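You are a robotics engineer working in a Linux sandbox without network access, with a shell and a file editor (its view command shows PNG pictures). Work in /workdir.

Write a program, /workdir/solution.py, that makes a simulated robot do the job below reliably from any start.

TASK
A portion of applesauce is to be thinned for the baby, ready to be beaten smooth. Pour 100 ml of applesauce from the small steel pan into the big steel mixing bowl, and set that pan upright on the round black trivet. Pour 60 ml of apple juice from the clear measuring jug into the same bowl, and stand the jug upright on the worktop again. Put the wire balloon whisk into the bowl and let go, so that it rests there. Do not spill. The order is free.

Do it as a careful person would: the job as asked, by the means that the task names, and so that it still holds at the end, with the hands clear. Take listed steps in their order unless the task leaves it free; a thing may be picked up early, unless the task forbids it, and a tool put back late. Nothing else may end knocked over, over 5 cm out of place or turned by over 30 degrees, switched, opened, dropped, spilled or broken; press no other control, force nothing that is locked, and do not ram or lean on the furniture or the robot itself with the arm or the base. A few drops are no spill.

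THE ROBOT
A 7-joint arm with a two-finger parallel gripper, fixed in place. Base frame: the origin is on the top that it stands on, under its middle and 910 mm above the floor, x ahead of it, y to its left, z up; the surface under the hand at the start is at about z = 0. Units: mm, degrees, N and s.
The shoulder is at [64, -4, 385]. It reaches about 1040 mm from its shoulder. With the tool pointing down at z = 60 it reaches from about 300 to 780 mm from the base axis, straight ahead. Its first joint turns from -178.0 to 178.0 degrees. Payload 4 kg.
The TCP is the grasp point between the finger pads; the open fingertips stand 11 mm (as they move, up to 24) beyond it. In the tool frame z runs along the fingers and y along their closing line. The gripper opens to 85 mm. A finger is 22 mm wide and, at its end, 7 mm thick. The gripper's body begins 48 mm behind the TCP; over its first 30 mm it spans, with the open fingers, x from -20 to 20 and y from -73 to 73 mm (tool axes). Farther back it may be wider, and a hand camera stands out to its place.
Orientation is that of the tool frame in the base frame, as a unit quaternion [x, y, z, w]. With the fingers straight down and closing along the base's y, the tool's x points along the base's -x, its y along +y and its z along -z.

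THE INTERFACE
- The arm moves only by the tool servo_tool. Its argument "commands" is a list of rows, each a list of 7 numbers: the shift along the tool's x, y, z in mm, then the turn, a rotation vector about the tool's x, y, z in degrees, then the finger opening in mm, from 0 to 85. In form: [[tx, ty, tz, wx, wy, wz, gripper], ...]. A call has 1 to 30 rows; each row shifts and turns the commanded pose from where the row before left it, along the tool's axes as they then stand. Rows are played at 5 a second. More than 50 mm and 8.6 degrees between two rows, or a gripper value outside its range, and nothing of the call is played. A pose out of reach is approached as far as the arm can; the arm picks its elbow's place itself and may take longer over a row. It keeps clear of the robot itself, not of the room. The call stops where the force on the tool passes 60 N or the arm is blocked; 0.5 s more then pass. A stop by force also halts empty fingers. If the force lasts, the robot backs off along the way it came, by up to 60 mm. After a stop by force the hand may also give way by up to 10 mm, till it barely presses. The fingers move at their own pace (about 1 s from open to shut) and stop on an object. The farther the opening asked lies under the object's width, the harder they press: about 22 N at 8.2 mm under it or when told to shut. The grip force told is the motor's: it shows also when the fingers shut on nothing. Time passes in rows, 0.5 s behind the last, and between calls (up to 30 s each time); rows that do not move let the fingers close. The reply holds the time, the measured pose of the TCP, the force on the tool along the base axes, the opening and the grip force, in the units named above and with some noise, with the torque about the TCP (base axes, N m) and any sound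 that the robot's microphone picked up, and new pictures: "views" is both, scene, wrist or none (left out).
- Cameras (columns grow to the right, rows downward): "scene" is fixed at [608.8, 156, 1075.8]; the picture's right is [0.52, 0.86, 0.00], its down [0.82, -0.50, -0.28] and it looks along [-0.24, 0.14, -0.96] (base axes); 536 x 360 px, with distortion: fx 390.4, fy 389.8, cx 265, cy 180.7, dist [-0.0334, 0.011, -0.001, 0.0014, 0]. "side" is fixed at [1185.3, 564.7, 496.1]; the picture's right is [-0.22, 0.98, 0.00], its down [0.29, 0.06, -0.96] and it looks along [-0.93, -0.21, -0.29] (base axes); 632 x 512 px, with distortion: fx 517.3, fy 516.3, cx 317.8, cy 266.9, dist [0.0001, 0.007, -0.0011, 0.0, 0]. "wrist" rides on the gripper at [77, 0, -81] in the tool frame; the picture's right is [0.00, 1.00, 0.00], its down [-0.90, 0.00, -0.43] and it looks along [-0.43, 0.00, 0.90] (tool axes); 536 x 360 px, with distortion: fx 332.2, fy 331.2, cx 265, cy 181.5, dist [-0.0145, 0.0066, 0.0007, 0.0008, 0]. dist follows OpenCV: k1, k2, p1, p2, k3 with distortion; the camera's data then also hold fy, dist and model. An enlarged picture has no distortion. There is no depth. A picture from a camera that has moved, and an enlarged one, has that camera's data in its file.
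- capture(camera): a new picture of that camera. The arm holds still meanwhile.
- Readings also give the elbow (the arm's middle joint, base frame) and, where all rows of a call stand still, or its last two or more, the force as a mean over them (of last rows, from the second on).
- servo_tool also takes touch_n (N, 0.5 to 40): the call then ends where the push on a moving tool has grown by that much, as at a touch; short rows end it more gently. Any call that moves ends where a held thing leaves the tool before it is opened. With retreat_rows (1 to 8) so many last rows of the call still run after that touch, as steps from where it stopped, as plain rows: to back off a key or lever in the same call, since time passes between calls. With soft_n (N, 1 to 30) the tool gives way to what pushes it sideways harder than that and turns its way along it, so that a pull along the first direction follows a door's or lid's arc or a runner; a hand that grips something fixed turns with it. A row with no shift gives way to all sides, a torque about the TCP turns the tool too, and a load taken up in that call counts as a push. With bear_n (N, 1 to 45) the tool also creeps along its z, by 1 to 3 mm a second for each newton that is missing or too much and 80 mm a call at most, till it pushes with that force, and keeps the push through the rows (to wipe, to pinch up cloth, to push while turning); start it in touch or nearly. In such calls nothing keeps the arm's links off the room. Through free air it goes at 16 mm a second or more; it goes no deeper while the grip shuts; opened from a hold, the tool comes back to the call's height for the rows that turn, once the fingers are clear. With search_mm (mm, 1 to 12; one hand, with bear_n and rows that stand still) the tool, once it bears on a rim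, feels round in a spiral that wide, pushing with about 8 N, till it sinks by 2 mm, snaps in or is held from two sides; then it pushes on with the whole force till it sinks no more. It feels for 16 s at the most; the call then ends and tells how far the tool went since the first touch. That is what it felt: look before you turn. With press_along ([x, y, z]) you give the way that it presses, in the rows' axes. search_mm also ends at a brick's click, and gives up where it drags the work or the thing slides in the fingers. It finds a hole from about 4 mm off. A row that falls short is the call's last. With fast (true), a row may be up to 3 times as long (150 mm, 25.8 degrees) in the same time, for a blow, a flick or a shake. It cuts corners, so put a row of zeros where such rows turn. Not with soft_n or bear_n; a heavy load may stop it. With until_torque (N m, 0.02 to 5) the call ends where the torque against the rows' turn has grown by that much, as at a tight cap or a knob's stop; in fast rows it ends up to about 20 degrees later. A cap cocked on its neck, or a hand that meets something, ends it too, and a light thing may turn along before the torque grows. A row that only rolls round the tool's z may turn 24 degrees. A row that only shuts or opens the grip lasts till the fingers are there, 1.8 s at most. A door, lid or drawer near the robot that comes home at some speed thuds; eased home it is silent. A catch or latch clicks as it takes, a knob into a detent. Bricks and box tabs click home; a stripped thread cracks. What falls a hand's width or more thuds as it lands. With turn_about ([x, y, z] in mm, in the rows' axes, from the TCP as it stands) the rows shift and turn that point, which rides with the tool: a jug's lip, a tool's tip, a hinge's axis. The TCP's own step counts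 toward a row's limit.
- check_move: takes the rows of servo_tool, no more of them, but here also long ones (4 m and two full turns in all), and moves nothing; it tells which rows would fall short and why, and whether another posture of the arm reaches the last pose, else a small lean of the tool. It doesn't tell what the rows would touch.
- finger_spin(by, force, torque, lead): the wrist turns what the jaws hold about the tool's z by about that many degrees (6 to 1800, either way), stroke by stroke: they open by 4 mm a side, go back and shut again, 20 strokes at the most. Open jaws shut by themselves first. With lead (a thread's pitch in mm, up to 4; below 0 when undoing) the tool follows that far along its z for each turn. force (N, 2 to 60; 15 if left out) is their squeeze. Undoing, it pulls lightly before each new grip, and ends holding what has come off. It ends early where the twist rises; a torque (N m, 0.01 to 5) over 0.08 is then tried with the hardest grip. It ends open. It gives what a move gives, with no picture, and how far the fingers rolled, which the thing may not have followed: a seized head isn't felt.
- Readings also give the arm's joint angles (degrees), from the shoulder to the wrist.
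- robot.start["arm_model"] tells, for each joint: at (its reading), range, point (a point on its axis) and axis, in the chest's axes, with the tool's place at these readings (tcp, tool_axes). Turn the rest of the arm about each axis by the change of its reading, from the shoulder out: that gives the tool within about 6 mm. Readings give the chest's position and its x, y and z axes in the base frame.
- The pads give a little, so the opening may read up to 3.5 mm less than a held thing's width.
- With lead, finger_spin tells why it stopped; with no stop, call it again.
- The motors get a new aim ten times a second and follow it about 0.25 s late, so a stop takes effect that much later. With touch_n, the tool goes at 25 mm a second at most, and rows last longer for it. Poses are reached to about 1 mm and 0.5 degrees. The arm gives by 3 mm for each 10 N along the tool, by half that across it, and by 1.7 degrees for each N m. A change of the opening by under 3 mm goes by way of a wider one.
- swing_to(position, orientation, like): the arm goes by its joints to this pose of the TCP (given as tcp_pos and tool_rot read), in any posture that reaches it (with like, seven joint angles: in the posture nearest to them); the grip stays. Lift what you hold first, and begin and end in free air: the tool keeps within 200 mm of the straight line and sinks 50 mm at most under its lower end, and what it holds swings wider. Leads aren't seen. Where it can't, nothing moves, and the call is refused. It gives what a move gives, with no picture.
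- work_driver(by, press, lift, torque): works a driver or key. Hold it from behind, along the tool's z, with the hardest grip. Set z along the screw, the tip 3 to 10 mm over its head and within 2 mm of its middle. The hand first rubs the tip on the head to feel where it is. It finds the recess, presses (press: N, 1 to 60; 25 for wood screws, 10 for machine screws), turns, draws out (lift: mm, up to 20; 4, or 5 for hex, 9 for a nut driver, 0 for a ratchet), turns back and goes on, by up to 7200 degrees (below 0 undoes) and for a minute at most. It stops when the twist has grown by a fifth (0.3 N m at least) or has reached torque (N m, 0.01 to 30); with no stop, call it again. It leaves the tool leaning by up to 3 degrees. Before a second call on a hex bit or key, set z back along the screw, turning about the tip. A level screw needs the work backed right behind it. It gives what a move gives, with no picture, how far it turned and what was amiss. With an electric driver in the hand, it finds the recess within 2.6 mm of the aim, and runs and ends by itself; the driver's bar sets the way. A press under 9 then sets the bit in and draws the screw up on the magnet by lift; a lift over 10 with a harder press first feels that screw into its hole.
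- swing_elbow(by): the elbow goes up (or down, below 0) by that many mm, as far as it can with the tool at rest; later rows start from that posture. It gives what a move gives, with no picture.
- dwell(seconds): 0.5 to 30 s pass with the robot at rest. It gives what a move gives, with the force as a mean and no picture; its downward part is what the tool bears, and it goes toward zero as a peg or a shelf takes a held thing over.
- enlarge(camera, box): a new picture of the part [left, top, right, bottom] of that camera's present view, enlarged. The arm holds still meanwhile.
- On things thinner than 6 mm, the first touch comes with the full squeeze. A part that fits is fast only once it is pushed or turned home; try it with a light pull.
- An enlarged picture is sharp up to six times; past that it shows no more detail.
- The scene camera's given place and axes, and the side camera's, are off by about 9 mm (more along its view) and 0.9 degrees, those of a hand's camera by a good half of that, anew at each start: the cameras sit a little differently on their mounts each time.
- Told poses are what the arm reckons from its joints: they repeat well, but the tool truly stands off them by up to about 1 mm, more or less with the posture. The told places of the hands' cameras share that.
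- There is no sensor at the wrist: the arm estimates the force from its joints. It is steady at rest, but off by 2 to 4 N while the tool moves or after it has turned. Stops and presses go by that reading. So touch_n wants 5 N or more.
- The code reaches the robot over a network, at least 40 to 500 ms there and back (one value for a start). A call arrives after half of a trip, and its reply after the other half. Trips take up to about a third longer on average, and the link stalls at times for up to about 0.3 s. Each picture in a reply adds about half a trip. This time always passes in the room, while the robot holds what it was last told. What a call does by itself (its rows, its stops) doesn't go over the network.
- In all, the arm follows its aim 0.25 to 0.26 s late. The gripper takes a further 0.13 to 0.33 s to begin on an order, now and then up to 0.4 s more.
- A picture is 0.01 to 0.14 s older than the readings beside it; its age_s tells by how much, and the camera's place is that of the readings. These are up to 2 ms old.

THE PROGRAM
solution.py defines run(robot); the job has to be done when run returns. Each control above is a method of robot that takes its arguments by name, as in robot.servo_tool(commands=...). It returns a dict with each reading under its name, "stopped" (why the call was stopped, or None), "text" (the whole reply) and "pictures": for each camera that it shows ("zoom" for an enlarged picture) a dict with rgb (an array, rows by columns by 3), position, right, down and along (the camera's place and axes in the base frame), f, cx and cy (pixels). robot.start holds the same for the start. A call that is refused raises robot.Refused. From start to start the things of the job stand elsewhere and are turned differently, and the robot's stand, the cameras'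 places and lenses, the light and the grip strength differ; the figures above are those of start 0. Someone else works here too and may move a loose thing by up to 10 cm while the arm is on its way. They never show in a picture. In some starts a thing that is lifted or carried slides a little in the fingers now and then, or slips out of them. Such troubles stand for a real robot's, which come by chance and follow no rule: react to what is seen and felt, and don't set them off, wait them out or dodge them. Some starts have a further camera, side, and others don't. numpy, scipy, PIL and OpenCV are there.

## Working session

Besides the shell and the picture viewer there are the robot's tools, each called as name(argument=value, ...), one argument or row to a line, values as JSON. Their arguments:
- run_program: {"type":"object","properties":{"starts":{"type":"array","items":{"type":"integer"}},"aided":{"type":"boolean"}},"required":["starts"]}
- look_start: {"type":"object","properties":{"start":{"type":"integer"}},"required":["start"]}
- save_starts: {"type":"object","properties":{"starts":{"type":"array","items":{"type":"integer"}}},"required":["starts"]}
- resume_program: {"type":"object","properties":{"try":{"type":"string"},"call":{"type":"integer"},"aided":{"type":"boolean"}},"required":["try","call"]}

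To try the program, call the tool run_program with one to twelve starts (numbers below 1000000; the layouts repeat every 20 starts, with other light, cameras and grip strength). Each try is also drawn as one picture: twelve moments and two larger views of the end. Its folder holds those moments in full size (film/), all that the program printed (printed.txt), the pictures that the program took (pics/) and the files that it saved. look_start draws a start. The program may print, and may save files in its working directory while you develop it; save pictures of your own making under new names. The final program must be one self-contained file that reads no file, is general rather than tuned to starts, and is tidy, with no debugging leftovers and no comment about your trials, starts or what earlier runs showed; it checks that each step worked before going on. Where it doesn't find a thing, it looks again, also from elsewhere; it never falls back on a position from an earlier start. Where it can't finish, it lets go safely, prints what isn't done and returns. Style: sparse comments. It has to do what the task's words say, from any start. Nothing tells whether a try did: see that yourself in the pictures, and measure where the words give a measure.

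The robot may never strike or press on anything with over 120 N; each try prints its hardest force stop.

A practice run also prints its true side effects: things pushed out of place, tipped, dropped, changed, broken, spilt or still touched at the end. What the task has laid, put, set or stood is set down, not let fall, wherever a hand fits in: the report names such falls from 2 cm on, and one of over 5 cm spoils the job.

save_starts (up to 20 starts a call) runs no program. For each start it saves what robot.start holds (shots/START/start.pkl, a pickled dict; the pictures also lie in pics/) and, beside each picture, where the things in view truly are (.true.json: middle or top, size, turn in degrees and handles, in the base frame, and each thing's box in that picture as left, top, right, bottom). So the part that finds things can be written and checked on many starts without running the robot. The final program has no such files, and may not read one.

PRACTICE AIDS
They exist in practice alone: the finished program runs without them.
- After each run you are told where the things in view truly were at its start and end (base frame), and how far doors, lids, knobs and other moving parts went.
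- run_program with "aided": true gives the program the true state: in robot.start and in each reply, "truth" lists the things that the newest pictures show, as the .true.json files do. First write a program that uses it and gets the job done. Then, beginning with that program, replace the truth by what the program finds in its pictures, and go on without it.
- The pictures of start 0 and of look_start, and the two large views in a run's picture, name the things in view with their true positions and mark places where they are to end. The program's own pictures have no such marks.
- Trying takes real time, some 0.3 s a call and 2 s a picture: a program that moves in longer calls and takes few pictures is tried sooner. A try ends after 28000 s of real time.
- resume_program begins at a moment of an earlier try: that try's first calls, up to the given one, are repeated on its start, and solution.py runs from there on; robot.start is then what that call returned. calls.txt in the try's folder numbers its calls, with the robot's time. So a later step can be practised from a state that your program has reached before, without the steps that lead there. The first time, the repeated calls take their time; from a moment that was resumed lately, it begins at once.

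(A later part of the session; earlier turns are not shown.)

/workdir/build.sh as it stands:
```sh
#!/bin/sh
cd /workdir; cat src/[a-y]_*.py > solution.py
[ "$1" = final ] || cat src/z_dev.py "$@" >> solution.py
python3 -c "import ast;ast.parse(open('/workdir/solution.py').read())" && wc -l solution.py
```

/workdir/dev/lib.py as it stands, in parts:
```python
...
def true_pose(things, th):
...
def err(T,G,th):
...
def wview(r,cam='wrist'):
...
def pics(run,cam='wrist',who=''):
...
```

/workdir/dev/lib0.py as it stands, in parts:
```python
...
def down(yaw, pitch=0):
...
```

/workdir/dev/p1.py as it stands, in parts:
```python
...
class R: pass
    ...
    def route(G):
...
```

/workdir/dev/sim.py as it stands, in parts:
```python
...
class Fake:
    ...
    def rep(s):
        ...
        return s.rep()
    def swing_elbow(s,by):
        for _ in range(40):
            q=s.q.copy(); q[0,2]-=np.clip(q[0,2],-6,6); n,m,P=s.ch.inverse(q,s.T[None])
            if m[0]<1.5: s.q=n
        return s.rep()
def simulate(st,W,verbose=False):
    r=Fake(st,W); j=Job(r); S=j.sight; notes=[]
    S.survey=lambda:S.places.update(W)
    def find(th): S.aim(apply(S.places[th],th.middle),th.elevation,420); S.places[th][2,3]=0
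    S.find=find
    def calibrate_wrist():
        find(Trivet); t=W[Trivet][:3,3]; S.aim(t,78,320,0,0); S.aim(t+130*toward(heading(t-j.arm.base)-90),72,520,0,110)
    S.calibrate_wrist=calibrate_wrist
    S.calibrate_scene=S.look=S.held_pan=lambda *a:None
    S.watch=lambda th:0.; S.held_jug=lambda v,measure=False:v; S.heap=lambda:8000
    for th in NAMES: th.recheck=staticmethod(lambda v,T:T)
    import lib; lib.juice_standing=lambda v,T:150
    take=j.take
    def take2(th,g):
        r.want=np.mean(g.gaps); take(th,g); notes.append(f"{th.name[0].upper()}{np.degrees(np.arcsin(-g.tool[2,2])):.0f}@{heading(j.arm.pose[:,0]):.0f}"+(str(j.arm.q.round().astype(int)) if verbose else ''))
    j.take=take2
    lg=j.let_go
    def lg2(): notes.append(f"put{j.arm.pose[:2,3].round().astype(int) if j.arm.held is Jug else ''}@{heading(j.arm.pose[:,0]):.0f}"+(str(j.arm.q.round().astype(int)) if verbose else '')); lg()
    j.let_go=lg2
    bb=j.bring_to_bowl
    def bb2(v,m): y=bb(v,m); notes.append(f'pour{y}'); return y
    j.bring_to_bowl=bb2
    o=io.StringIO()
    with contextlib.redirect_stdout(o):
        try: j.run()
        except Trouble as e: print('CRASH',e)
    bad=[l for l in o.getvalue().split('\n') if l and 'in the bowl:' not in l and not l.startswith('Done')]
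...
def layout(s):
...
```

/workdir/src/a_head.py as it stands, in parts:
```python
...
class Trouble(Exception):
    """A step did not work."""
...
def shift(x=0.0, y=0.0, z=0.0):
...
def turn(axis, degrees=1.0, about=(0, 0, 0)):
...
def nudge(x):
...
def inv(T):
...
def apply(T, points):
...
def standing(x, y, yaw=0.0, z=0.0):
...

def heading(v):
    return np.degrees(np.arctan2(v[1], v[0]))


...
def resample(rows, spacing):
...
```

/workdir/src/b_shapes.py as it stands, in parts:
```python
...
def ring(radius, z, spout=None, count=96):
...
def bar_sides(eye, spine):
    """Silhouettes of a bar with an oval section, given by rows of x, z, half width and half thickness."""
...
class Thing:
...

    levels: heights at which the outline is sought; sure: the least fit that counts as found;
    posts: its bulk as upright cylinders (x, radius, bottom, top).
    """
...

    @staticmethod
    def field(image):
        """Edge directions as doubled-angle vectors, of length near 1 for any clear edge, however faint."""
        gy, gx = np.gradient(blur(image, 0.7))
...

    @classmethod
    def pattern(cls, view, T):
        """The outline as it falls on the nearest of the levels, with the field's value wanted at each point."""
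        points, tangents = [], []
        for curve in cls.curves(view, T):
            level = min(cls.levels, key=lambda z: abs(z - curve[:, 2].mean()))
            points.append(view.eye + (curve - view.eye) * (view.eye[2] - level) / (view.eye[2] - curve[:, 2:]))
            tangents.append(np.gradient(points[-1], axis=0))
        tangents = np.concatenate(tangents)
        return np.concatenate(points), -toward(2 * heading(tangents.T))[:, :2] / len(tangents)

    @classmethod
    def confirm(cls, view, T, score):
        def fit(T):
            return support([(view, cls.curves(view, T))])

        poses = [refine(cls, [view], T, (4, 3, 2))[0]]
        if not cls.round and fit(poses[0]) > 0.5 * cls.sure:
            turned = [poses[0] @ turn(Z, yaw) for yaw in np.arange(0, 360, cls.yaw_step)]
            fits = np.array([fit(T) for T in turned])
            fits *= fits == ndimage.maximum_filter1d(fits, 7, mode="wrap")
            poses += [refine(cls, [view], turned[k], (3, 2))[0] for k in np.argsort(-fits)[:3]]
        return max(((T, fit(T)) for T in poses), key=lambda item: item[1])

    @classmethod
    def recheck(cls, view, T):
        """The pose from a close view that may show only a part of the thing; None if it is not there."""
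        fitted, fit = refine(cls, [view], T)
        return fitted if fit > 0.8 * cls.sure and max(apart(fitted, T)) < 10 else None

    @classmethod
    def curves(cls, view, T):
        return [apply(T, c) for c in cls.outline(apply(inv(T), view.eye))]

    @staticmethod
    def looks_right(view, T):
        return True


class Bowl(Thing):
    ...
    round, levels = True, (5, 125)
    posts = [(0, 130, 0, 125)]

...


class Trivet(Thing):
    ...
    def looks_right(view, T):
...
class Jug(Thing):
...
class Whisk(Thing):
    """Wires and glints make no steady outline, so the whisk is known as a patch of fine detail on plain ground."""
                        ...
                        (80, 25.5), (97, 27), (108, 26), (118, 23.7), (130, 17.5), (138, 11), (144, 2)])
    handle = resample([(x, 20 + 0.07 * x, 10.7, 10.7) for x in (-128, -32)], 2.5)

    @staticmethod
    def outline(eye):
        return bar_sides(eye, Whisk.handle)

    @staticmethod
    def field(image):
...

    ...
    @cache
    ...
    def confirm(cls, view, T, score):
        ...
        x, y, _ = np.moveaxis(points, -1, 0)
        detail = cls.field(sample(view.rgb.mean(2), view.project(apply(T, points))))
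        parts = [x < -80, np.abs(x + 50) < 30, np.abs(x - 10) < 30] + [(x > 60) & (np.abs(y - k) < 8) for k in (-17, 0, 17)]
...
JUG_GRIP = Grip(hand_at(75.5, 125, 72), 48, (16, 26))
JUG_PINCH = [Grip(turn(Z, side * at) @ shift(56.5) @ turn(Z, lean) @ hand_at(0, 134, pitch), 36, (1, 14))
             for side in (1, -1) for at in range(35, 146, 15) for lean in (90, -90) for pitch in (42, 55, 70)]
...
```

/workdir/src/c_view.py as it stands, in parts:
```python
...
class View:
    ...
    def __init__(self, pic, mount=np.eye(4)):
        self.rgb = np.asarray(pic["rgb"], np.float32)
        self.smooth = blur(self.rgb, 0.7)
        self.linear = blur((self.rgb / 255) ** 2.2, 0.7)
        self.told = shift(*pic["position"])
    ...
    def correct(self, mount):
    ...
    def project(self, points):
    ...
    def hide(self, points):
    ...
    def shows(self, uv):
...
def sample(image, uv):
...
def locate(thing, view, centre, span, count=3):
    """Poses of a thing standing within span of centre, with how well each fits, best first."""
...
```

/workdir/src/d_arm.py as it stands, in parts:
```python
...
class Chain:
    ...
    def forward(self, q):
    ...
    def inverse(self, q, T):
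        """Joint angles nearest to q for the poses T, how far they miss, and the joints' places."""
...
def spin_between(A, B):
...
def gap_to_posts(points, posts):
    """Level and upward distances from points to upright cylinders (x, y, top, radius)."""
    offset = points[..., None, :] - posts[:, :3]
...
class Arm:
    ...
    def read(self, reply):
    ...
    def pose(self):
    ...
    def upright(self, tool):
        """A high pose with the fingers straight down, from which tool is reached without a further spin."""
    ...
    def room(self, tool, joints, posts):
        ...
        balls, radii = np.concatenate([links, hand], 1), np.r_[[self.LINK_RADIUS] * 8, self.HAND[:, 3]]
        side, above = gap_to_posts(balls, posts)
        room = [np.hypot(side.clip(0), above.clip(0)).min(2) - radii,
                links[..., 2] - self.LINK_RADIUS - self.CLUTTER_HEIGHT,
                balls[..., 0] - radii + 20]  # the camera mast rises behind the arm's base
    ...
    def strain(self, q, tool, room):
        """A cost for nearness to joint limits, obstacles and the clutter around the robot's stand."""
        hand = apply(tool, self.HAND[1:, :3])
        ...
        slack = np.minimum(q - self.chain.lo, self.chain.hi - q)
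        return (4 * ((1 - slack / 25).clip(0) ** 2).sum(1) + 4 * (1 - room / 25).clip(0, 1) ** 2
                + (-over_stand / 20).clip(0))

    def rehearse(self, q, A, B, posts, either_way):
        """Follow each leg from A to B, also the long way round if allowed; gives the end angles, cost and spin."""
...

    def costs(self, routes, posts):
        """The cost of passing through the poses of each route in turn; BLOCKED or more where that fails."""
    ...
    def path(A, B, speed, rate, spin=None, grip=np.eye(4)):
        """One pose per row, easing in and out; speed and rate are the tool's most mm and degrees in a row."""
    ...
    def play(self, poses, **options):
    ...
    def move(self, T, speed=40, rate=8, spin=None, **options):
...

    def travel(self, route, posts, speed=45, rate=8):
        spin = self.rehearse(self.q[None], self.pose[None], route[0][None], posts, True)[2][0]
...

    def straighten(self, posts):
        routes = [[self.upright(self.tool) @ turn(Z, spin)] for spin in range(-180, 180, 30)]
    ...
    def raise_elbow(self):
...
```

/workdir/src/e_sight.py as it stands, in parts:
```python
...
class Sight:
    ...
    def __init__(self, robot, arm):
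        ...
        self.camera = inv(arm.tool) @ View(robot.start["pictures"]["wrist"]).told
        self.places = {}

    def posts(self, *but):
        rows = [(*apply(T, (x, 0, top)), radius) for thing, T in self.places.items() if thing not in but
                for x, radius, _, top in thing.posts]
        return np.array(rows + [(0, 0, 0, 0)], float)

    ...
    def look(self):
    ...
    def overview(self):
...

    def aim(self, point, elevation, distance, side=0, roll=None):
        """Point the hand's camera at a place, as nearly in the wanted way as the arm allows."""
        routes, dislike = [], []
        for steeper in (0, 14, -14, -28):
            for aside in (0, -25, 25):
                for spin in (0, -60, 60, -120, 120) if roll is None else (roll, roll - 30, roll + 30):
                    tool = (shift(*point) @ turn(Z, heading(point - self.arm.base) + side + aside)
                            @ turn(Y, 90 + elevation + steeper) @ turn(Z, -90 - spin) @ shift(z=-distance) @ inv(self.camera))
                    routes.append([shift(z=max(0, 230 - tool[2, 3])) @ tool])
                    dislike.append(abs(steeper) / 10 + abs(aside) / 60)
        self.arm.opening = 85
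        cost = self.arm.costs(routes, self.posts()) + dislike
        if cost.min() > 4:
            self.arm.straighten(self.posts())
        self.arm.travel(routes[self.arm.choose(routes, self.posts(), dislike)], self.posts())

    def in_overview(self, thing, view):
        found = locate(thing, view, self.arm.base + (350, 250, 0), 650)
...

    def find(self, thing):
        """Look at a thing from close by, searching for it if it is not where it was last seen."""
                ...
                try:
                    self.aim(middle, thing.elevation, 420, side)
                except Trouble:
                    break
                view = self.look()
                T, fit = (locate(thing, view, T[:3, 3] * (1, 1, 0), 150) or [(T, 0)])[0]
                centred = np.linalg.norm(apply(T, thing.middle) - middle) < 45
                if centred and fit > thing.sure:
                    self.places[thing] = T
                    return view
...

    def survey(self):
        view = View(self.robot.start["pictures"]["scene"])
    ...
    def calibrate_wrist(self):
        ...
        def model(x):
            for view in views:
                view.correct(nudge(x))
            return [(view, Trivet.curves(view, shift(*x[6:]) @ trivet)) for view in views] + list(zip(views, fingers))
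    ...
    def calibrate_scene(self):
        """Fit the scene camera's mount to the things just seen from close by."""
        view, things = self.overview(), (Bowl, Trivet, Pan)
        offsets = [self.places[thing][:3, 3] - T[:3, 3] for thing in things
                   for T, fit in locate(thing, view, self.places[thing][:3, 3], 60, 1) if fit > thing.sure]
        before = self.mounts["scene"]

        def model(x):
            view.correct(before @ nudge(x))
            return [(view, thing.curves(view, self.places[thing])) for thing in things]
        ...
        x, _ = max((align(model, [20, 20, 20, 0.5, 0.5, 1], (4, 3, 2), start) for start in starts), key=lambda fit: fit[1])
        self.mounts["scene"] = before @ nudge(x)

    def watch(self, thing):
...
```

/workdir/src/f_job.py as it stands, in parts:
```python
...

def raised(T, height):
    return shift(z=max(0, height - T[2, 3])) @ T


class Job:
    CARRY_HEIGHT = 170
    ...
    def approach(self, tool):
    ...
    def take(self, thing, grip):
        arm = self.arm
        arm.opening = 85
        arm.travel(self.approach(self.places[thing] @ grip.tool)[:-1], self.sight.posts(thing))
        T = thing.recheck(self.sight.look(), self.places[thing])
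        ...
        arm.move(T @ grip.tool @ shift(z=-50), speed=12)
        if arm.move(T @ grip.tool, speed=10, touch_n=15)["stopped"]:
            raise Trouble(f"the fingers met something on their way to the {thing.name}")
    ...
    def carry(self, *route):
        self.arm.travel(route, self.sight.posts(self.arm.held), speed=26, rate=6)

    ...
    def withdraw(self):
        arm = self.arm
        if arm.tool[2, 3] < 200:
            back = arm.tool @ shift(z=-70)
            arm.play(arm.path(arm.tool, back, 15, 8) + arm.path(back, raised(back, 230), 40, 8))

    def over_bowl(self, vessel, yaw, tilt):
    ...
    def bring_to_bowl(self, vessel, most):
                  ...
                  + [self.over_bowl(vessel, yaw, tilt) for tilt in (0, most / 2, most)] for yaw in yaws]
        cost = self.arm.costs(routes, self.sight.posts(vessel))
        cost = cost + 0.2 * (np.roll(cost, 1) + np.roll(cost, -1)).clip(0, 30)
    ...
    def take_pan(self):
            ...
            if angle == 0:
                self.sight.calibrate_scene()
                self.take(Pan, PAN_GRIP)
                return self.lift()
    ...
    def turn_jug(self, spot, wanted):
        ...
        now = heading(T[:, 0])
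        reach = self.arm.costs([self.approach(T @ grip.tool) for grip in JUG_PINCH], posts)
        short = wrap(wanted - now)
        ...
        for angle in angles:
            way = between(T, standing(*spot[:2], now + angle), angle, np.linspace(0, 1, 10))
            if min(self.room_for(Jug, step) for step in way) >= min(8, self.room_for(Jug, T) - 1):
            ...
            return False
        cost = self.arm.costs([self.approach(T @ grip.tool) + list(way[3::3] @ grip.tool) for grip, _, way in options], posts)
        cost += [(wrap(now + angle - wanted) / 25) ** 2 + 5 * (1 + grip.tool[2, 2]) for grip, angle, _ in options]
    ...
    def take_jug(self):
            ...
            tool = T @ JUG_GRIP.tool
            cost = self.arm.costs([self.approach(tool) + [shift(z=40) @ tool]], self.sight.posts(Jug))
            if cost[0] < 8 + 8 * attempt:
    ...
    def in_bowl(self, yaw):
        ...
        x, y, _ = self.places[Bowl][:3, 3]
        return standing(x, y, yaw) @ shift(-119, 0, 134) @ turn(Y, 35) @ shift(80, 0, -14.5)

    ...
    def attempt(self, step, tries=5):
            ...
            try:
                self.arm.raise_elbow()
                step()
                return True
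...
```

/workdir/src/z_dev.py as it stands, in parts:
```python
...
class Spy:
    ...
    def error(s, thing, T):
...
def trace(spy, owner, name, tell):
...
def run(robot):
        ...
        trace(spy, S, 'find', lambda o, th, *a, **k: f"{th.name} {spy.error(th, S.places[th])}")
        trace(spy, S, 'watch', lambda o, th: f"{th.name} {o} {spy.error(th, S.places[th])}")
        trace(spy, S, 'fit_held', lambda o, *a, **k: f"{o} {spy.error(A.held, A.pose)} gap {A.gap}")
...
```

View /tmp/m.png

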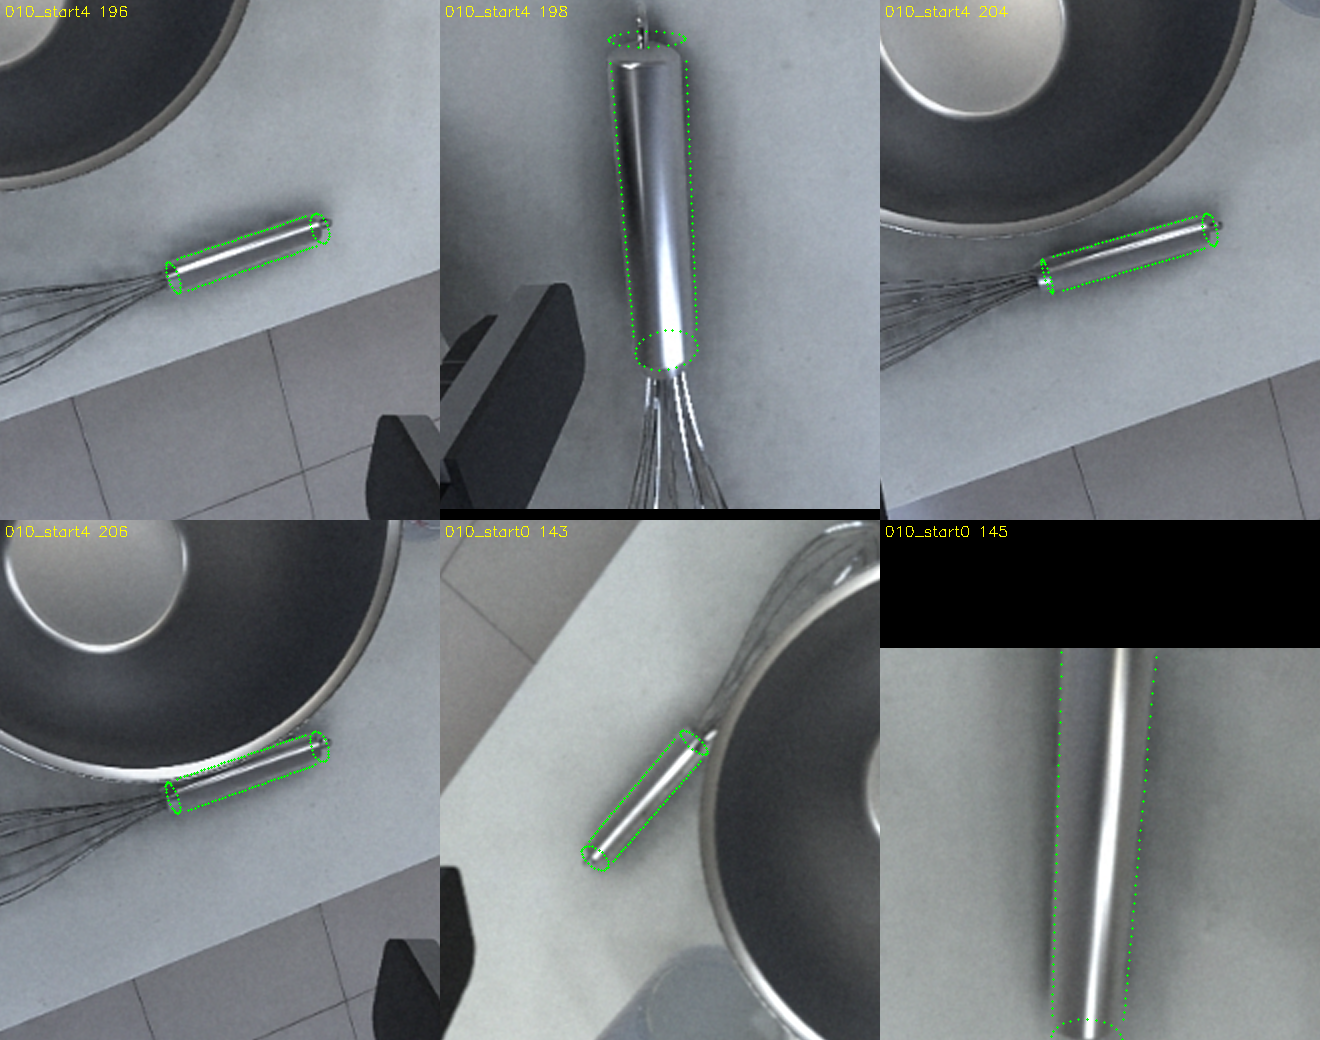

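```bash
cd /workdir && python3 - <<'E'
p='src/b_shapes.py'; s=open(p).read()
s=s.replace('''    handle = resample([(x, 20 + 0.07 * x, 10.7, 10.7) for x in (-128, -32)], 2.5)

    @staticmethod
    def outline(eye):
        return bar_sides(eye, Whisk.handle)
''','')
old=s[s.index("    @classmethod\n    @cache\n    def patches"):s.index("    @staticmethod\n    def looks_right(view, T):\n        through")]
s=s.replace(old,'''    @classmethod
    @cache
    def patches(cls, step):
        """A grid of points, which of them the whisk covers, and how much detail at the others counts against it."""
        x, y = np.meshgrid(np.arange(-200, 201.0, step), np.arange(-60, 61.0, step))
        body = np.abs(y) < np.interp(x, *cls.profile.T, left=-1, right=-1)
        away = ndimage.distance_transform_edt(~body, sampling=(step, 0.5 * step))
        return np.stack([x, y, 19 + 0 * x], -1), body, ((away > 4) & (away < 20)) * (1 + 4 * (np.abs(y) < 10))

    @classmethod
    def pattern(cls, view, T):
        points, body, around = cls.patches(1)
        used = body + around > 0
        return apply(T, points[used]), (body / body.sum() - around / around.sum())[used, None]

    @classmethod
    def detail_in(cls, view, T, *parts):
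        """The mean detail in each part of the grid; nan where too little of the part is seen."""
        uv = view.project(apply(T, cls.patches(2)[0]))
        detail, seen = cls.field(sample(view.grey, uv))[..., 0], view.shows(uv)
        return [np.average(detail, weights=part * seen) if np.count_nonzero(part * seen) > 40 else np.nan for part in parts]

    @classmethod
    def confirm(cls, view, T, score):
        points, body, around = cls.patches(2)
        x, y, _ = np.moveaxis(points, -1, 0)
        parts = [x < -80, np.abs(x + 50) < 30, np.abs(x - 10) < 30] + [(x > 60) & (np.abs(y - k) < 8) for k in (-17, 0, 17)]
        ends = cls.detail_in(view, T, *[(around > 1) & (k * x > 150) for k in (-1, 1)])
        return T, score + np.nanmin(cls.detail_in(view, T, *(body & parts)) + [0.6]) - np.nan_to_num(ends, nan=0.2).mean()

    @classmethod
    def recheck(cls, view, T):
        _, body, around = cls.patches(2)
        shifts = list(product(range(-32, 33, 8), range(-12, 13, 2)))
        contrast = np.nan_to_num([np.subtract(*cls.detail_in(view, T @ shift(*xy), body, around)) for xy in shifts])
        along, across = shifts[contrast.argmax()]
        return T @ shift(0, across / 2) if contrast.max() > 0.3 and abs(along) < 20 and abs(across) < 7 else None

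''')
s=s.replace("posts = [(0, 130, 0, 125)]","posts = [(0, 130, 118, 125)]")
s=s.replace("posts: its bulk as upright cylinders (x, radius, bottom, top).","posts: its bulk as upright cylinders (x, radius, bottom, top), rounded off below.")
open(p,'w').write(s)

p='src/c_view.py'; s=open(p).read()
s=s.replace('''        self.rgb = np.asarray(pic["rgb"], np.float32)
''','''        self.rgb = np.asarray(pic["rgb"], np.float32)
        self.grey = self.rgb.mean(2)
''').replace("view.rgb.mean(2)","view.grey")
open(p,'w').write(s)

p='src/d_arm.py'; s=open(p).read()
s=s.replace('''(x, y, top, radius)."""''','''(x, y, top, radius, ...)."""''')
s=s.replace('''        side, above = gap_to_posts(balls, posts)
''','''        side, above = gap_to_posts(balls, posts)
        side = np.hypot(side + posts[:, 3], (posts[:, 4] - balls[..., 2:]).clip(0)) - posts[:, 3]
''')
s=s.replace('''"""A cost for nearness to joint limits, obstacles and the clutter around the robot's stand."""''','''"""A cost for awkward postures and for nearness to obstacles and to the clutter around the robot's stand."""''')
s=s.replace('''        return (4 * ((1 - slack / 25).clip(0) ** 2).sum(1) + 4 * (1 - room / 25).clip(0, 1) ** 2
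                + (-over_stand / 20).clip(0))''','''        posture = 4 * ((1 - slack / 25).clip(0) ** 2).sum(1) + (q[:, 2] / 80) ** 2 + 3 * (1 - q[:, 1] / 22).clip(0) ** 2
        return posture + 4 * (1 - room / 25).clip(0, 1) ** 2 + (-over_stand / 20).clip(0)''')
old=s[s.index("    def straighten"):]
s=s.replace(old,'''    def straighten(self):
        """If the posture has drifted, swing the empty hand to a high pose with the elbow on top."""
        q = self.q
        if max(abs(q[2]), abs(q[4]) / 2) > 30 or min(q[1], q[5]) < 8:
            like = np.array([np.clip(heading(self.tool[:3, 3] - self.base), -65, 65), 32, 0, 85, 0, 63, np.clip(q[6], -120, 120)])
            place, axes, _, _ = self.chain.forward(like[None])
            self.read(self.robot.swing_to(position=place[0].tolist(), orientation=Rot.from_matrix(axes[0]).as_quat().tolist(),
                                          like=like.tolist()))

    def fingers(self, opening):
        self.opening = opening
        self.play([self.pose] * 3)

''')
open(p,'w').write(s)

p='src/e_sight.py'; s=open(p).read()
s=s.replace('''        rows = [(*apply(T, (x, 0, top)), radius) for thing, T in self.places.items() if thing not in but
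                for x, radius, _, top in thing.posts]
        return np.array(rows + [(0, 0, 0, 0)], float)''','''        rows = [(*apply(T, (x, 0, top)), radius, low) for thing, T in self.places.items() if thing not in but
                for x, radius, low, top in thing.posts]
        return np.array(rows + [np.zeros(5)])''')
s=s.replace('''        cost = self.arm.costs(routes, self.posts()) + dislike
        if cost.min() > 4:
            self.arm.straighten(self.posts())
''','''        self.arm.straighten()
''')
s=s.replace('''                view = self.look()
                T, fit = (locate''','''                view = self.look()
                if thing is Whisk and Bowl in self.places:
                    view.hide(apply(self.places[Bowl], np.r_[ring(Bowl.radius + 5, Bowl.height), ring(110, 55)]))
                T, fit = (locate''')
s=s.replace('''        self.places = {}
''','''        self.places = {}
        self.scene_calibrated = False
''').replace('''        self.mounts["scene"] = before @ nudge(x)
''','''        self.mounts["scene"], self.scene_calibrated = nudge(x), True
''').replace('''        before = self.mounts["scene"]

''','\n').replace("view.correct(before @ nudge(x))","view.correct(nudge(x))")
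s=s.replace("view, things = self.overview(), (Bowl, Trivet, Pan)","view, things = self.overview(), [thing for thing in (Bowl, Trivet, Pan) if thing in self.places]")
open(p,'w').write(s)

p='src/f_job.py'; s=open(p).read()
s=s.replace("                self.sight.calibrate_scene()\n","").replace("                self.arm.raise_elbow()\n","")
old=s[s.index("        arm.opening = 85\n        arm.travel(self.approach"):s.index("        if arm.move(T @ grip.tool, speed=10")]
s=s.replace(old,'''        if not self.sight.scene_calibrated:
            self.sight.calibrate_scene()
        arm.opening = 85
        arm.travel(self.approach(self.places[thing] @ grip.tool)[:-1], self.sight.posts(thing))
        T = self.sight.recheck(thing)
        arm.opening = grip.opening
        arm.move(T @ grip.tool @ shift(z=-55), speed=8)
        T = self.sight.recheck(thing)
''')
s=s.replace("raised(back, 230)","raised(back, 260)").replace("if arm.tool[2, 3] < 200:","if arm.tool[2, 3] < 225:")
s=s.replace("standing(x, y, yaw) @ shift(-119, 0, 134) @ turn(Y, 35) @ shift(80, 0, -14.5)","standing(x, y, yaw) @ shift(-54, 0, 95) @ turn(Y, 39) @ shift(z=-20)")
open(p,'w').write(s)
p='src/e_sight.py'; s=open(p).read()
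s=s.replace('''    def survey(self):''','''    def recheck(self, thing):
        T = thing.recheck(self.look(), self.places[thing])
        if T is None:
            raise Trouble(f"the {thing.name} is no longer where it was")
        self.places[thing] = T
        return T

    def survey(self):''')
open(p,'w').write(s)
p='src/z_dev.py'; s=open(p).read()
s=s.replace("        trace(spy, S, 'watch'","        trace(spy, S, 'recheck', lambda o, th: f\"{th.name} {spy.error(th, S.places[th])}\")\n        trace(spy, S, 'watch'")
open(p,'w').write(s)
p='dev/sim.py'; s=open(p).read()
old=s[s.index("    def swing_elbow"):s.index("def simulate")]
s=s.replace(old,'''    def swing_to(s,position,orientation,like):
        s.q=np.array(like,float)[None]; p,R,_,_=s.ch.forward(s.q); s.T=shift(*p[0]); s.T[:3,:3]=R[0]; s.t+=5
        return s.rep()
''')
open(p,'w').write(s)
E
cd dev; export OMP_NUM_THREADS=1 OPENBLAS_NUM_THREADS=1; python3 - <<'E'
from lib import *
for run in ('010_start4','010_start0','010_start7'):
    for w,r in pics(run,who='whisk'):
        v=wview(r); G=true_pose(r['truth'],Whisk)
        if G is None: continue
        if 'take' in w:
            print('recheck',r['n'],[(d,(lambda T:None if T is None else err(T,G,Whisk).round(1).tolist())(Whisk.recheck(v,G@shift(*d)))) for d in ((0,0),(0,4),(0,-4),(0,10),(30,0),(-30,0),(60,0),(-60,0),(0,30),(0,-30))]); continue
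        if np.linalg.norm(v.project(G[:3,3])-v.c)>120: continue
        v.hide(apply(r['places']['mixing bowl'], np.r_[ring(Bowl.radius + 5, Bowl.height), ring(110, 55)]))
        t=time.time();f=locate(Whisk,v,G[:3,3],150); print(run,r['n'],[(err(T,G,Whisk).round().tolist(),round(float(s),2)) for T,s in f[:2]],round(time.time()-t,1))
E
(python3 sim.py 0 1 2 3 4 5 6 7 8 9 > /tmp/a.txt & python3 sim.py 10 11 12 13 14 15 16 17 18 19 > /tmp/b.txt; wait); cat /tmp/a.txt /tmp/b.txt | sed 's/  */ /g' | cut -c1-250
```

```text
010_start4 194 [([0.0, -2.0, 2.0], 1.0), ([30.0, -142.0, -162.0], 0.41)] 1.7
010_start4 196 [([0.0, 0.0, 2.0], 1.04), ([92.0, -62.0, -90.0], 0.59)] 1.7
recheck 198 [((0, 0), [1.0, -0.0, 0.0]), ((0, 4), [3.0, -0.1, 0.0]), ((0, -4), [-1.0, 0.0, 0.0]), ((0, 10), None), ((30, 0), None), ((-30, 0), None), ((60, 0), None), ((-60, 0), None), ((0, 30), None), ((0, -30), None)]
010_start4 202 [([-40.0, -150.0, 149.0], 0.27), ([38.0, -150.0, -157.0], 0.21)] 1.3
010_start4 204 [([0.0, 0.0, 1.0], 0.81), ([30.0, -128.0, -157.0], 0.47)] 1.1
010_start4 206 [([2.0, 2.0, -1.0], 0.62), ([-14.0, -146.0, 171.0], 0.61)] 1.1
010_start4 208 [([28.0, 2.0, -17.0], 0.44), ([-4.0, -150.0, 175.0], 0.44)] 1.3
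010_start4 215 [([2.0, 6.0, 1.0], 0.73), ([-14.0, -150.0, 171.0], 0.63)] 1.5
010_start4 217 [([0.0, 4.0, 1.0], 0.78), ([-16.0, -150.0, 169.0], 0.7)] 1.2
010_start0 129 [([0.0, 0.0, 2.0], 0.88), ([42.0, -148.0, -158.0], 0.41)] 1.9
010_start0 131 [([-2.0, 0.0, 2.0], 0.88), ([90.0, -56.0, -84.0], 0.39)] 1.3
recheck 133 [((0, 0), [3.0, -0.1, 0.0]), ((0, 4), [5.0, -0.1, 0.0]), ((0, -4), None), ((0, 10), [8.0, -0.1, 0.0]), ((30, 0), None), ((-30, 0), None), ((60, 0), None), ((-60, 0), None), ((0, 30), None), ((0, -30), None)]
010_start0 136 [([112.0, -68.0, 7.0], 0.3), ([112.0, 12.0, 7.0], 0.29)] 1.2
010_start0 138 [([6.0, -2.0, 3.0], 0.74), ([120.0, -80.0, 177.0], 0.34)] 1.1
010_start0 140 [([116.0, -40.0, 177.0], 0.35), ([14.0, 4.0, -173.0], 0.33)] 1.2
010_start0 143 [([12.0, 2.0, -173.0], 0.48), ([110.0, 150.0, -173.0], 0.46)] 1.1
recheck 145 [((0, 0), [2.0, -0.0, 0.0]), ((0, 4), [4.0, -0.1, 0.0]), ((0, -4), None), ((0, 10), [7.0, -0.1, 0.0]), ((30, 0), None), ((-30, 0), None), ((60, 0), None), ((-60, 0), None), ((0, 30), None), ((0, -30), None)]
010_start7 94 [([0.0, 0.0, 2.0], 0.88), ([132.0, -116.0, 118.0], 0.44)] 1.1
010_start7 96 [([0.0, -2.0, 2.0], 1.01), ([92.0, -130.0, 20.0], 0.42)] 1.2
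010_start7 101 [([0.0, -2.0, 2.0], 0.98), ([92.0, -134.0, 20.0], 0.38)] 1.1
010_start7 104 [([0.0, 0.0, 2.0], 0.94), ([102.0, -98.0, -90.0], 0.35)] 1.2
010_start7 106 [([0.0, -2.0, 2.0], 1.03), ([60.0, 134.0, 4.0], 0.39)] 1.2
010_start7 109 [([0.0, 2.0, 2.0], 0.88), ([104.0, -98.0, -90.0], 0.36)] 1.2
010_start7 111 [([0.0, -2.0, 2.0], 1.02), ([92.0, -130.0, 20.0], 0.4)] 1.1
010_start7 114 [([0.0, 2.0, 2.0], 0.87), ([46.0, -148.0, -156.0], 0.53)] 1.4
010_start7 116 [([0.0, -2.0, 2.0], 1.01), ([30.0, -122.0, -158.0], 0.45)] 1.6
0 299s J3max80 P90@-167 put@-92 P48@-92 pour-30 put@-100 J70@52 put[329 632]@-153 J70@-153 put[329 617]@-134 J70@-134 put[329 602]@-134 J72@-134 pour-40 put[314 602]@-36 W90@-90 put@-30 ['apple_juice: a move fell short'] 10
1 225s J3max75 P90@25 put@-80 P48@-80 pour-40 put@-100 J72@-103 pour-50 put[368 615]@-60 W90@-80 put@-45 [] 5
2 211s J3max80 P48@-103 pour-20 put@-100 J70@-22 put[363 617]@-76 J72@-76 pour-50 put[363 603]@-48 W90@-90 put@-30 [] 6
3 233s J3max82 P48@-49 pour-30 put@-100 J70@4 put[332 625]@-114 J72@-114 pour120 put[332 610]@-144 W90@-90 put@-120 [] 5
4 193s J3max80 P48@-94 pour-30 put@-100 J72@-91 pour-60 put[364 618]@-60 W90@-90 put@-30 [] 4
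5 218s J3max81 P48@-35 pour-30 put@-100 J70@61 put[390 611]@-158 J72@-158 pour-50 put[390 596]@-60 W90@-90 put@-30 [] 5
6 301s J3max81 P48@-86 pour-30 put@-100 J70@155 put[369 616]@-137 J70@-137 put[369 616]@-137 J70@-137 put[369 616]@-137 J70@-137 put[369 616]@-137 J70@-137 put[369 616]@-137 J72@-137 pour-60 put[369 601]@-48 W90@-90 put@-30 ["apple_juice: the jug's h
7 275s J3max78 P90@172 put@-68 P48@-68 pour-30 put@-100 J70@3 put[325 627]@-113 J72@-113 pour120 put[325 612]@-144 W90@-90 put@-120 [] 6
8 260s J3max98 P90@155 put@-70 P48@-70 pour-50 put@-100 J55@-2 put[369 668]@-75 J72@-75 pour150 put[369 653]@180 W90@-90 put@-120 [] 7
9 251s J3max79 P90@79 put@-71 P48@-71 pour-50 put@-100 J55@-62 put[360 620]@-76 J72@-76 pour-50 put[360 605]@-48 W90@-90 put@-30 [] 10
10 223s J3max81 P48@-10 pour-30 put@-100 J70@46 put[325 630]@-53 J72@-53 pour120 put[325 615]@-144 W90@-78 put@-30 [] 5
11 188s J3max81 P48@-60 pour-30 put@-100 J72@-130 pour-60 put[373 618]@-60 W90@-86 put@-30 [] 4
12 235s J3max60 P48@-39 pour-30 put@-100 J70@36 put[338 677]@-72 J72@-72 pour150 put[323 662]@-144 W90@-90 put@-30 [] 6
13 209s J3max61 P90@-136 put@-76 P48@-76 pour-30 put@-116 J72@-89 pour-50 put[394 599]@-60 W90@-90 put@-30 [] 5
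14 379s J3max81 P48@-67 pour-30 put@-100 J70@76 put[349 622]@-155 J70@-155 put[348 607]@-135 J70@-135 put[333 607]@-134 J70@-134 put[318 607]@-133 J70@-133 put[303 607]@-132 J70@-132 put[303 607]@-132 J70@-132 put[303 607]@-132 J70@-132 put[303 607]@
15 214s J3max81 P48@-101 pour-40 put@-100 J70@156 put[348 622]@-135 J72@-135 pour-50 put[363 607]@-60 W78@-90 put@-15 [] 5
16 231s J3max69 P90@-180 put@-60 P48@-60 pour-50 put@-100 J72@-111 pour-50 put[378 665]@-48 W90@-90 put@-30 [] 5
17 230s J3max80 P48@-95 pour-30 put@-100 J70@56 put[361 620]@-156 J72@-156 pour-40 put[361 605]@-48 W90@-90 put@-30 [] 6
18 224s J3max81 P48@-70 pour-30 put@-100 J70@-24 put[333 625]@-114 J72@-114 pour-30 put[333 610]@-48 W90@-90 put@-30 [] 6
19 218s J3max60 P48@-65 pour-30 put@-100 J70@164 put[328 674]@-132 J72@-132 pour-60 put[313 659]@-36 W90@-90 put@-45 [] 6
```

```bash
cd /workdir/dev; export OMP_NUM_THREADS=1 OPENBLAS_NUM_THREADS=1; python3 - <<'E'
from sim import *
st,W=layout(6)
r=Fake(st,W); j=Job(r); j.places.update(W); j.places[Pan]=standing(130,610,-100,18)
for h in (-170,-155,-137,-120,-100,-80,-60):
  for q0 in ([60,32,0,85,0,63,88],[60,32,0,85,0,63,-88]):
    T=j.places[Jug]=standing(369,616,h)
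    j.arm.read(r.swing_to(0,0,q0)); j.sight.aim(apply(T,Jug.middle),55,420)
    tool=T@JUG_GRIP.tool; rt=j.approach(tool)+[shift(z=40)@tool]
    q,at=j.arm.q[None],j.arm.pose; o=f'{h} {q[0].round()}'
    for k,g in enumerate(rt[:4]):
        q,c,sp=j.arm.rehearse(q,at[None],g[None],j.sight.posts(Jug),k==0); at=g
        if k!=1: o+=f' {q[0].round().astype(int)}'
        o+=f' c{c[0]:.0f}'
    print(' '.join(o.split()))
E
```

```text
-170 [ 27. 25. -26. 96. -22. 48. 155.] [ 92 48 35 63 -26 75 -50] c1 c1004 [ 99 54 41 71 -20 56 -53] c1004 [ 95 62 38 71 -23 47 -51] c4
-170 [ 76. 16. 12. 108. 17. 30. -116.] [ 72 46 -10 62 8 72 -71] c0 c0 [ 79 49 0 70 21 56 -80] c0 [ 77 57 1 70 22 47 -81] c0
-155 [ 26. 25. -25. 96. -22. 48. 155.] [ 90 43 31 73 -22 70 -33] c1 c4 [ 96 47 36 83 -18 44 -36] c4 [ 91 56 32 81 -22 36 -34] c3
-155 [ 75. 15. 12. 108. 18. 30. -116.] [ 67 42 -14 72 10 67 -56] c1 c0 [ 74 44 -4 82 23 45 -67] c0 [ 73 53 -2 80 25 37 -68] c0
-137 [ 26. 25. -25. 97. -22. 48. 156.] [ 85 38 26 81 -18 65 -13] c1 c0 [ 88 41 28 92 -18 35 -13] c0 [ 83 52 23 89 -22 27 -10] c0
-137 [ 75. 15. 12. 108. 18. 30. -116.] [ 59 38 -18 80 12 64 -36] c1 c0 [ 66 40 -9 91 25 36 -47] c0 [ 66 50 -6 88 27 28 -49] c0
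-120 [ 26. 25. -25. 97. -22. 48. 156.] [ 78 36 22 84 -14 63 7] c1 c0 [ 76 39 19 95 -20 31 12] c0 [ 73 49 14 92 -23 23 15] c2
-120 [ 75. 15. 12. 108. 18. 30. -116.] [ 51 37 -22 83 15 63 -16] c1 c0 [ 54 39 -16 94 23 32 -24] c0 [ 57 50 -12 91 26 24 -26] c2
-100 [ 26. 25. -25. 97. -22. 48. 156.] [ 68 37 18 82 -12 63 32] c1 c0 [ 62 39 9 92 -23 34 42] c0 [ 62 50 6 89 -26 26 44] c2
-100 [ 75. 15. 12. 108. 18. 30. -116.] [ 43 39 -27 81 18 65 8] c1 c0 [ 40 42 -27 91 20 34 6] c0 [ 45 52 -22 89 24 26 4] c2
-80 [ 26. 25. -25. 97. -22. 49. 156.] [ 60 41 14 73 -10 67 54] c1 c0 [ 53 43 4 83 -23 44 65] c0 [ 54 53 2 81 -25 36 67] c1
-80 [ 75. 15. 12. 108. 17. 30. -116.] [ 37 44 -31 72 23 69 31] c1 c0 [ 31 49 -36 82 20 44 33] c0 [ 36 58 -32 80 23 35 31] c1
-60 [ 26. 25. -25. 96. -22. 49. 155.] [54 46 10 63 -7 72 75] c0 c0 [ 47 51 0 67 -20 58 83] c0 [ 49 58 -1 68 -21 49 84] c0
-60 [ 74. 16. 12. 108. 17. 30. -115.] [ 35 50 -35 62 27 75 54] c1 c0 [ 29 57 -42 66 21 58 57] c0 [ 33 65 -39 67 23 50 56] c0
```

```bash
cd /workdir && python3 - <<'E'
p='src/d_arm.py'; s=open(p).read()
old=s[s.index("    def costs(self"):s.index("    @staticmethod\n    def path")]
s=s.replace(old,'''    def posture(self, uprights):
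        """Joint angles, with the elbow on top, for poses with the fingers straight down."""
        q = np.tile([0.0, 40, 0, 80, 0, 60, 0], (len(uprights), 1))
        q[:, 0] = heading((uprights[:, :3, 3] - self.base).T)
        q[:, 6] = spin_between(self.chain.forward(q)[1], uprights)
        return self.chain.inverse(q, uprights)[0]

    def follow(self, routes, posts):
        """The cost of each route (BLOCKED or more where it fails) and the joint angles at its end.

        An empty hand swings to its route's first pose by the joints; a full one gets there upright.
        """
        routes = np.array(routes).swapaxes(0, 1)
        count = routes.shape[1]
        if self.held:
            q, routes = np.tile(self.q, (count, 1)), np.r_[np.tile(self.pose, (1, count, 1, 1)), routes]
        else:
            q = self.posture(routes[0])
        cost = np.zeros(count)
        for leg, (A, B) in enumerate(zip(routes, routes[1:])):
            alive = cost < self.BLOCKED
            if alive.any():
                q[alive], more, _ = self.rehearse(q[alive], A[alive], B[alive], posts, self.held and leg == 0)
                cost[alive] += more
        return cost, q

    def choose(self, routes, posts, dislike=0):
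        cost = self.follow(routes, posts)[0] + dislike
        if cost.min() >= self.BLOCKED:
            raise Trouble("the arm finds no clear way")
        return int(cost.argmin())

''')
old=s[s.index("    def travel(self"):s.index("    def fingers")]
s=s.replace(old,'''    def travel(self, route, speed, rate, spin=None):
        stops = route @ self.grip
        tools = self.path(self.tool, stops[0], speed, rate, spin)
        for a, b in zip(stops, stops[1:]):
            tools += self.path(a, b, speed, rate)
        self.play(tools @ inv(self.grip))

    def carry(self, route, posts):
        self.travel(route, 26, 6, self.rehearse(self.q[None], self.pose[None], route[0][None], posts, True)[2][0])

    def swing(self, q):
        place, axes, _, _ = self.chain.forward(q[None])
        try:
            reply = self.robot.swing_to(position=place[0].tolist(), orientation=Rot.from_matrix(axes[0]).as_quat().tolist(),
                                        like=q.tolist())
        except self.robot.Refused:
            if np.abs(q - self.q).max() < 25:
                raise
            self.swing((q + self.q) / 2)
            return self.swing(q)
        if self.read(reply)["stopped"]:
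            raise Trouble(f"a move was stopped: {reply['stopped']}")

''')
open(p,'w').write(s)

p='src/e_sight.py'; s=open(p).read()
old=s[s.index("    def aim(self"):s.index("    def in_overview")]
s=s.replace(old,'''    def aim(self, point, elevation, distance, side=0, roll=None):
        """Point the hand's camera at a place, as nearly in the wanted way as the arm allows."""
        arm, routes, dislike = self.arm, [], []
        rolls = range(-150, 151, 50) if roll is None else (roll, roll - 30, roll + 30)
        for steeper, aside, spin in product((0, 12, -12, 24, -24), (0, -25, 25), rolls):
            camera = (shift(*point) @ turn(Z, heading(point - arm.base) + side + aside)
                      @ turn(Y, 90 + elevation + steeper) @ turn(Z, -90 - spin) @ shift(z=-distance))
            tool = raised(camera @ inv(self.camera), 240)
            routes.append([arm.upright(tool), tool])
            dislike.append(abs(steeper) / 8 + abs(aside) / 60 + abs(spin_between(arm.tool, tool)) / 300)
        best = routes[arm.choose(routes, self.posts(), dislike)]
        arm.swing(arm.follow([best], self.posts())[1][0])
        if arm.opening < 85:
            arm.fingers(85)

''')
s=s.replace('''                try:
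                    self.aim(middle, thing.elevation, 420, side)
                except Trouble:
                    break
                view = self.look()
                if thing is Whisk and Bowl in self.places:
                    view.hide(apply(self.places[Bowl], np.r_[ring(Bowl.radius + 5, Bowl.height), ring(110, 55)]))
''','''                try:
                    view = self.look_at(thing, middle, side)
                except Trouble:
                    break
''')
s=s.replace('''    def find(self, thing):''','''    def look_at(self, thing, middle, side):
        """The whisk may lie under the bowl's rim, so it is seen from the far side, with the bowl blanked out."""
        if thing is not Whisk:
            self.aim(middle, thing.elevation, 420, side)
            return self.look()
        bowl = self.places[Bowl]
        self.aim(middle, 74, 350, side + heading(bowl[:3, 3] - middle) - heading(middle - self.arm.base))
        view = self.look()
        view.hide(apply(bowl, ring(Bowl.radius + 8, Bowl.height)))
        return view

    def find(self, thing):''')
open(p,'w').write(s)

p='src/f_job.py'; s=open(p).read()
s=s.replace('''def raised(T, height):
    return shift(z=max(0, height - T[2, 3])) @ T


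''','')
s=s.replace('''        arm.opening = 85
        arm.travel(self.approach(self.places[thing] @ grip.tool)[:-1], self.sight.posts(thing))
''','''        route = self.approach(self.places[thing] @ grip.tool)
        arm.swing(arm.posture(route[0][None])[0])
        arm.travel(route[1:-1], 35, 8)
''')
s=s.replace("self.arm.travel(route, self.sight.posts(self.arm.held), speed=26, rate=6)","self.arm.carry(route, self.sight.posts(self.arm.held))")
import re
s=s.replace("self.arm.costs(routes, self.sight.posts(vessel))","self.arm.follow(routes, self.sight.posts(vessel))[0]")
s=s.replace("self.arm.costs([self.approach(T @ grip.tool) for grip in JUG_PINCH], posts)","self.arm.follow([self.approach(T @ grip.tool) for grip in JUG_PINCH], posts)[0]")
s=s.replace("cost = self.arm.costs([self.approach(T @ grip.tool) + list(way[3::3] @ grip.tool) for grip, _, way in options], posts)","cost, _ = self.arm.follow([self.approach(T @ grip.tool) + list(way[2::2] @ grip.tool) for grip, _, way in options], posts)").replace("angle, np.linspace(0, 1, 10))","angle, np.linspace(0, 1, 11))")
s=s.replace("cost = self.arm.costs([self.approach(tool)","cost, _ = self.arm.follow([self.approach(tool)")
s=s.replace('''        back = arm.tool @ shift(z=-70)
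            arm.play(arm.path(arm.tool, back, 15, 8) + arm.path(back, raised(back, 260), 40, 8))''','''        back = arm.tool @ shift(z=-70)
            arm.play(arm.path(arm.tool, back, 15, 8) + arm.path(back, raised(back, 200), 40, 8))
            arm.move(arm.upright(arm.tool))''').replace("if arm.tool[2, 3] < 225:","if arm.tool[2, 3] < 235:")
open(p,'w').write(s)
p='src/a_head.py'; s=open(p).read()
s=s.replace('''def heading(v):''','''def raised(T, height):
    return shift(z=max(0, height - T[2, 3])) @ T


def heading(v):''')
open(p,'w').write(s)
p='dev/sim.py'; s=open(p).read()
s=s.replace("S.aim(apply(S.places[th],th.middle),th.elevation,420)","S.look_at(th,apply(S.places[th],th.middle),0)").replace("S.calibrate_scene=S.look=S.held_pan=lambda *a:None","S.calibrate_scene=S.held_pan=lambda *a:None\n    class V: hide=lambda *a:None\n    S.look=V")
open(p,'w').write(s)
E
grep -n "costs(" src/*.py; cd dev; export OMP_NUM_THREADS=1 OPENBLAS_NUM_THREADS=1; python3 - <<'E'
from sim import *
st,W=layout(6)
r=Fake(st,W); j=Job(r)
U=np.array([shift(400,300,270)@turn(Z,a)@turn(Y,180) for a in range(-180,180,45)])
q=j.arm.posture(U); print(q.round(), j.arm.chain.inverse(q,U)[1])
E
cat > all.sh <<'E'
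export OMP_NUM_THREADS=1 OPENBLAS_NUM_THREADS=1; cd /workdir/dev
(python3 sim.py 0 1 2 3 4 5 6 7 8 9 > /tmp/a.txt & python3 sim.py 10 11 12 13 14 15 16 17 18 19 > /tmp/b.txt; wait); cat /tmp/a.txt /tmp/b.txt | sed 's/  */ /g' | cut -c1-250
E
sh all.sh
```

```text
[[  41.   28.   -0.   97.    0.   55.  -41.]
 [  41.   28.   -0.   97.    0.   55.    4.]
 [  41.   28.   -0.   97.    0.   55.   49.]
 [  41.   28.   -0.   97.    0.   55.   94.]
 [  41.   28.   -0.   97.    0.   55.  139.]
 [  48.   28.   10.   97.   -6.   56. -171.]
 [  41.   28.   -0.   97.    0.   55. -131.]
 [  41.   28.   -0.   97.    0.   55.  -86.]] [0.   0.   0.   0.   0.   0.02 0.   0.  ]
0 287s J3max82 P90@-167 put@-107 P48@-107 pour-30 put@-100 J70@52 put[329 631]@-73 J72@-73 pour-40 put[329 616]@-48 W90@-90 put@-135 [] 4
1 255s J3max84 P90@25 put@-80 P48@-80 pour-30 put@-100 J72@-103 pour-30 put[368 615]@-60 W90@-80 put@-120 [] 3
2 254s J3max82 P48@-103 pour-30 put@-100 J70@-22 put[363 617]@-76 J72@-76 pour-30 put[363 602]@-48 W90@-90 put@-135 [] 3
3 257s J3max83 P48@-49 pour-20 put@-100 J70@4 put[332 625]@-114 J72@-114 pour-30 put[332 610]@-48 W90@-90 put@-135 [] 3
4 221s J3max82 P48@-94 pour-30 put@-100 J72@-91 pour-30 put[364 618]@-48 W90@-90 put@-135 [] 2
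5 258s J3max82 P48@-35 pour-20 put@-100 J70@61 put[390 611]@-158 J72@-158 pour120 put[390 596]@168 W90@-90 put@-135 [] 4
6 256s J3max82 P48@-86 pour-30 put@-100 J70@155 put[368 615]@-137 J72@-137 pour-30 put[369 600]@-48 W90@-90 put@-135 [] 3
7 301s J3max82 P90@172 put@-68 P48@-68 pour-30 put@-100 J70@3 put[325 627]@-113 J72@-113 pour-30 put[325 612]@-48 W90@-90 put@-135 [] 4
8 297s J3max67 P90@155 put@-70 P48@-70 pour-30 put@-100 J55@-2 put[369 668]@-75 J72@-75 pour-30 put[369 653]@-48 W90@-90 put@-120 [] 4
9 290s J3max82 P90@79 put@-71 P48@-71 pour-30 put@-100 J70@-62 put[360 619]@-76 J72@-76 pour-30 put[360 604]@-48 W90@-90 put@-135 [] 3
10 258s J3max83 P48@-10 pour-40 put@-100 J70@46 put[325 630]@-113 J72@-113 pour-30 put[325 615]@-48 W78@-78 put@-120 [] 5
11 223s J3max83 P48@-60 pour-30 put@-100 J72@-130 pour-30 put[373 618]@-60 W90@-86 put@-135 [] 4
12 256s J3max67 P48@-39 pour-30 put@-100 J70@36 put[338 677]@-72 J72@-72 pour-30 put[323 662]@-48 W90@-90 put@-120 [] 4
13 250s J3max74 P90@-136 put@-106 P48@-106 pour-30 put@-116 J72@-89 pour-30 put[394 599]@-60 W90@-90 put@-135 [] 3
14 258s J3max82 P48@-67 pour-30 put@-100 J70@76 put[348 622]@-155 J72@-155 pour120 put[348 607]@168 W90@-90 put@-135 [] 4
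15 258s J3max82 P48@-101 pour-30 put@-100 J70@156 put[348 622]@-135 J72@-135 pour-30 put[363 607]@-60 W78@-90 put@-0 [] 4
16 266s J3max70 P90@-180 put@-60 P48@-60 pour-30 put@-100 J72@-111 pour-30 put[378 665]@-48 W90@-90 put@-120 [] 3
17 256s J3max81 P48@-95 pour-30 put@-100 J70@56 put[361 620]@-76 J72@-76 pour-30 put[361 605]@-48 W90@-90 put@-135 [] 4
18 256s J3max82 P48@-70 pour-30 put@-100 J70@-24 put[333 625]@-114 J72@-114 pour-30 put[333 610]@-48 W90@-90 put@-135 [] 4
19 256s J3max67 P48@-65 pour-30 put@-100 J70@164 put[328 674]@-132 J72@-132 pour-20 put[313 659]@-36 W90@-90 put@-120 [] 3
```

```bash
cd /workdir && ./build.sh && cat > dev/o.sh <<'E'
#!/bin/bash
# o.sh run [grep -v pattern]
for d in /workdir/runs/$1; do echo "== $d"; grep -vE "${2:-zzzz}" $d/out.txt | sed -E 's/  */ /g; s/\[ /[/g; s/ cpu[0-9.]*//; s/ tilt 0.0\/0//; s/ yaw 0.0//; s/\. /  /g; s/  */ /g' | { [ -n "$Q" ] && cat || sed -E 's/ q\[.*//'; } | cut -c1-190; done
E
chmod +x dev/o.sh
```

```text
1461 solution.py
```

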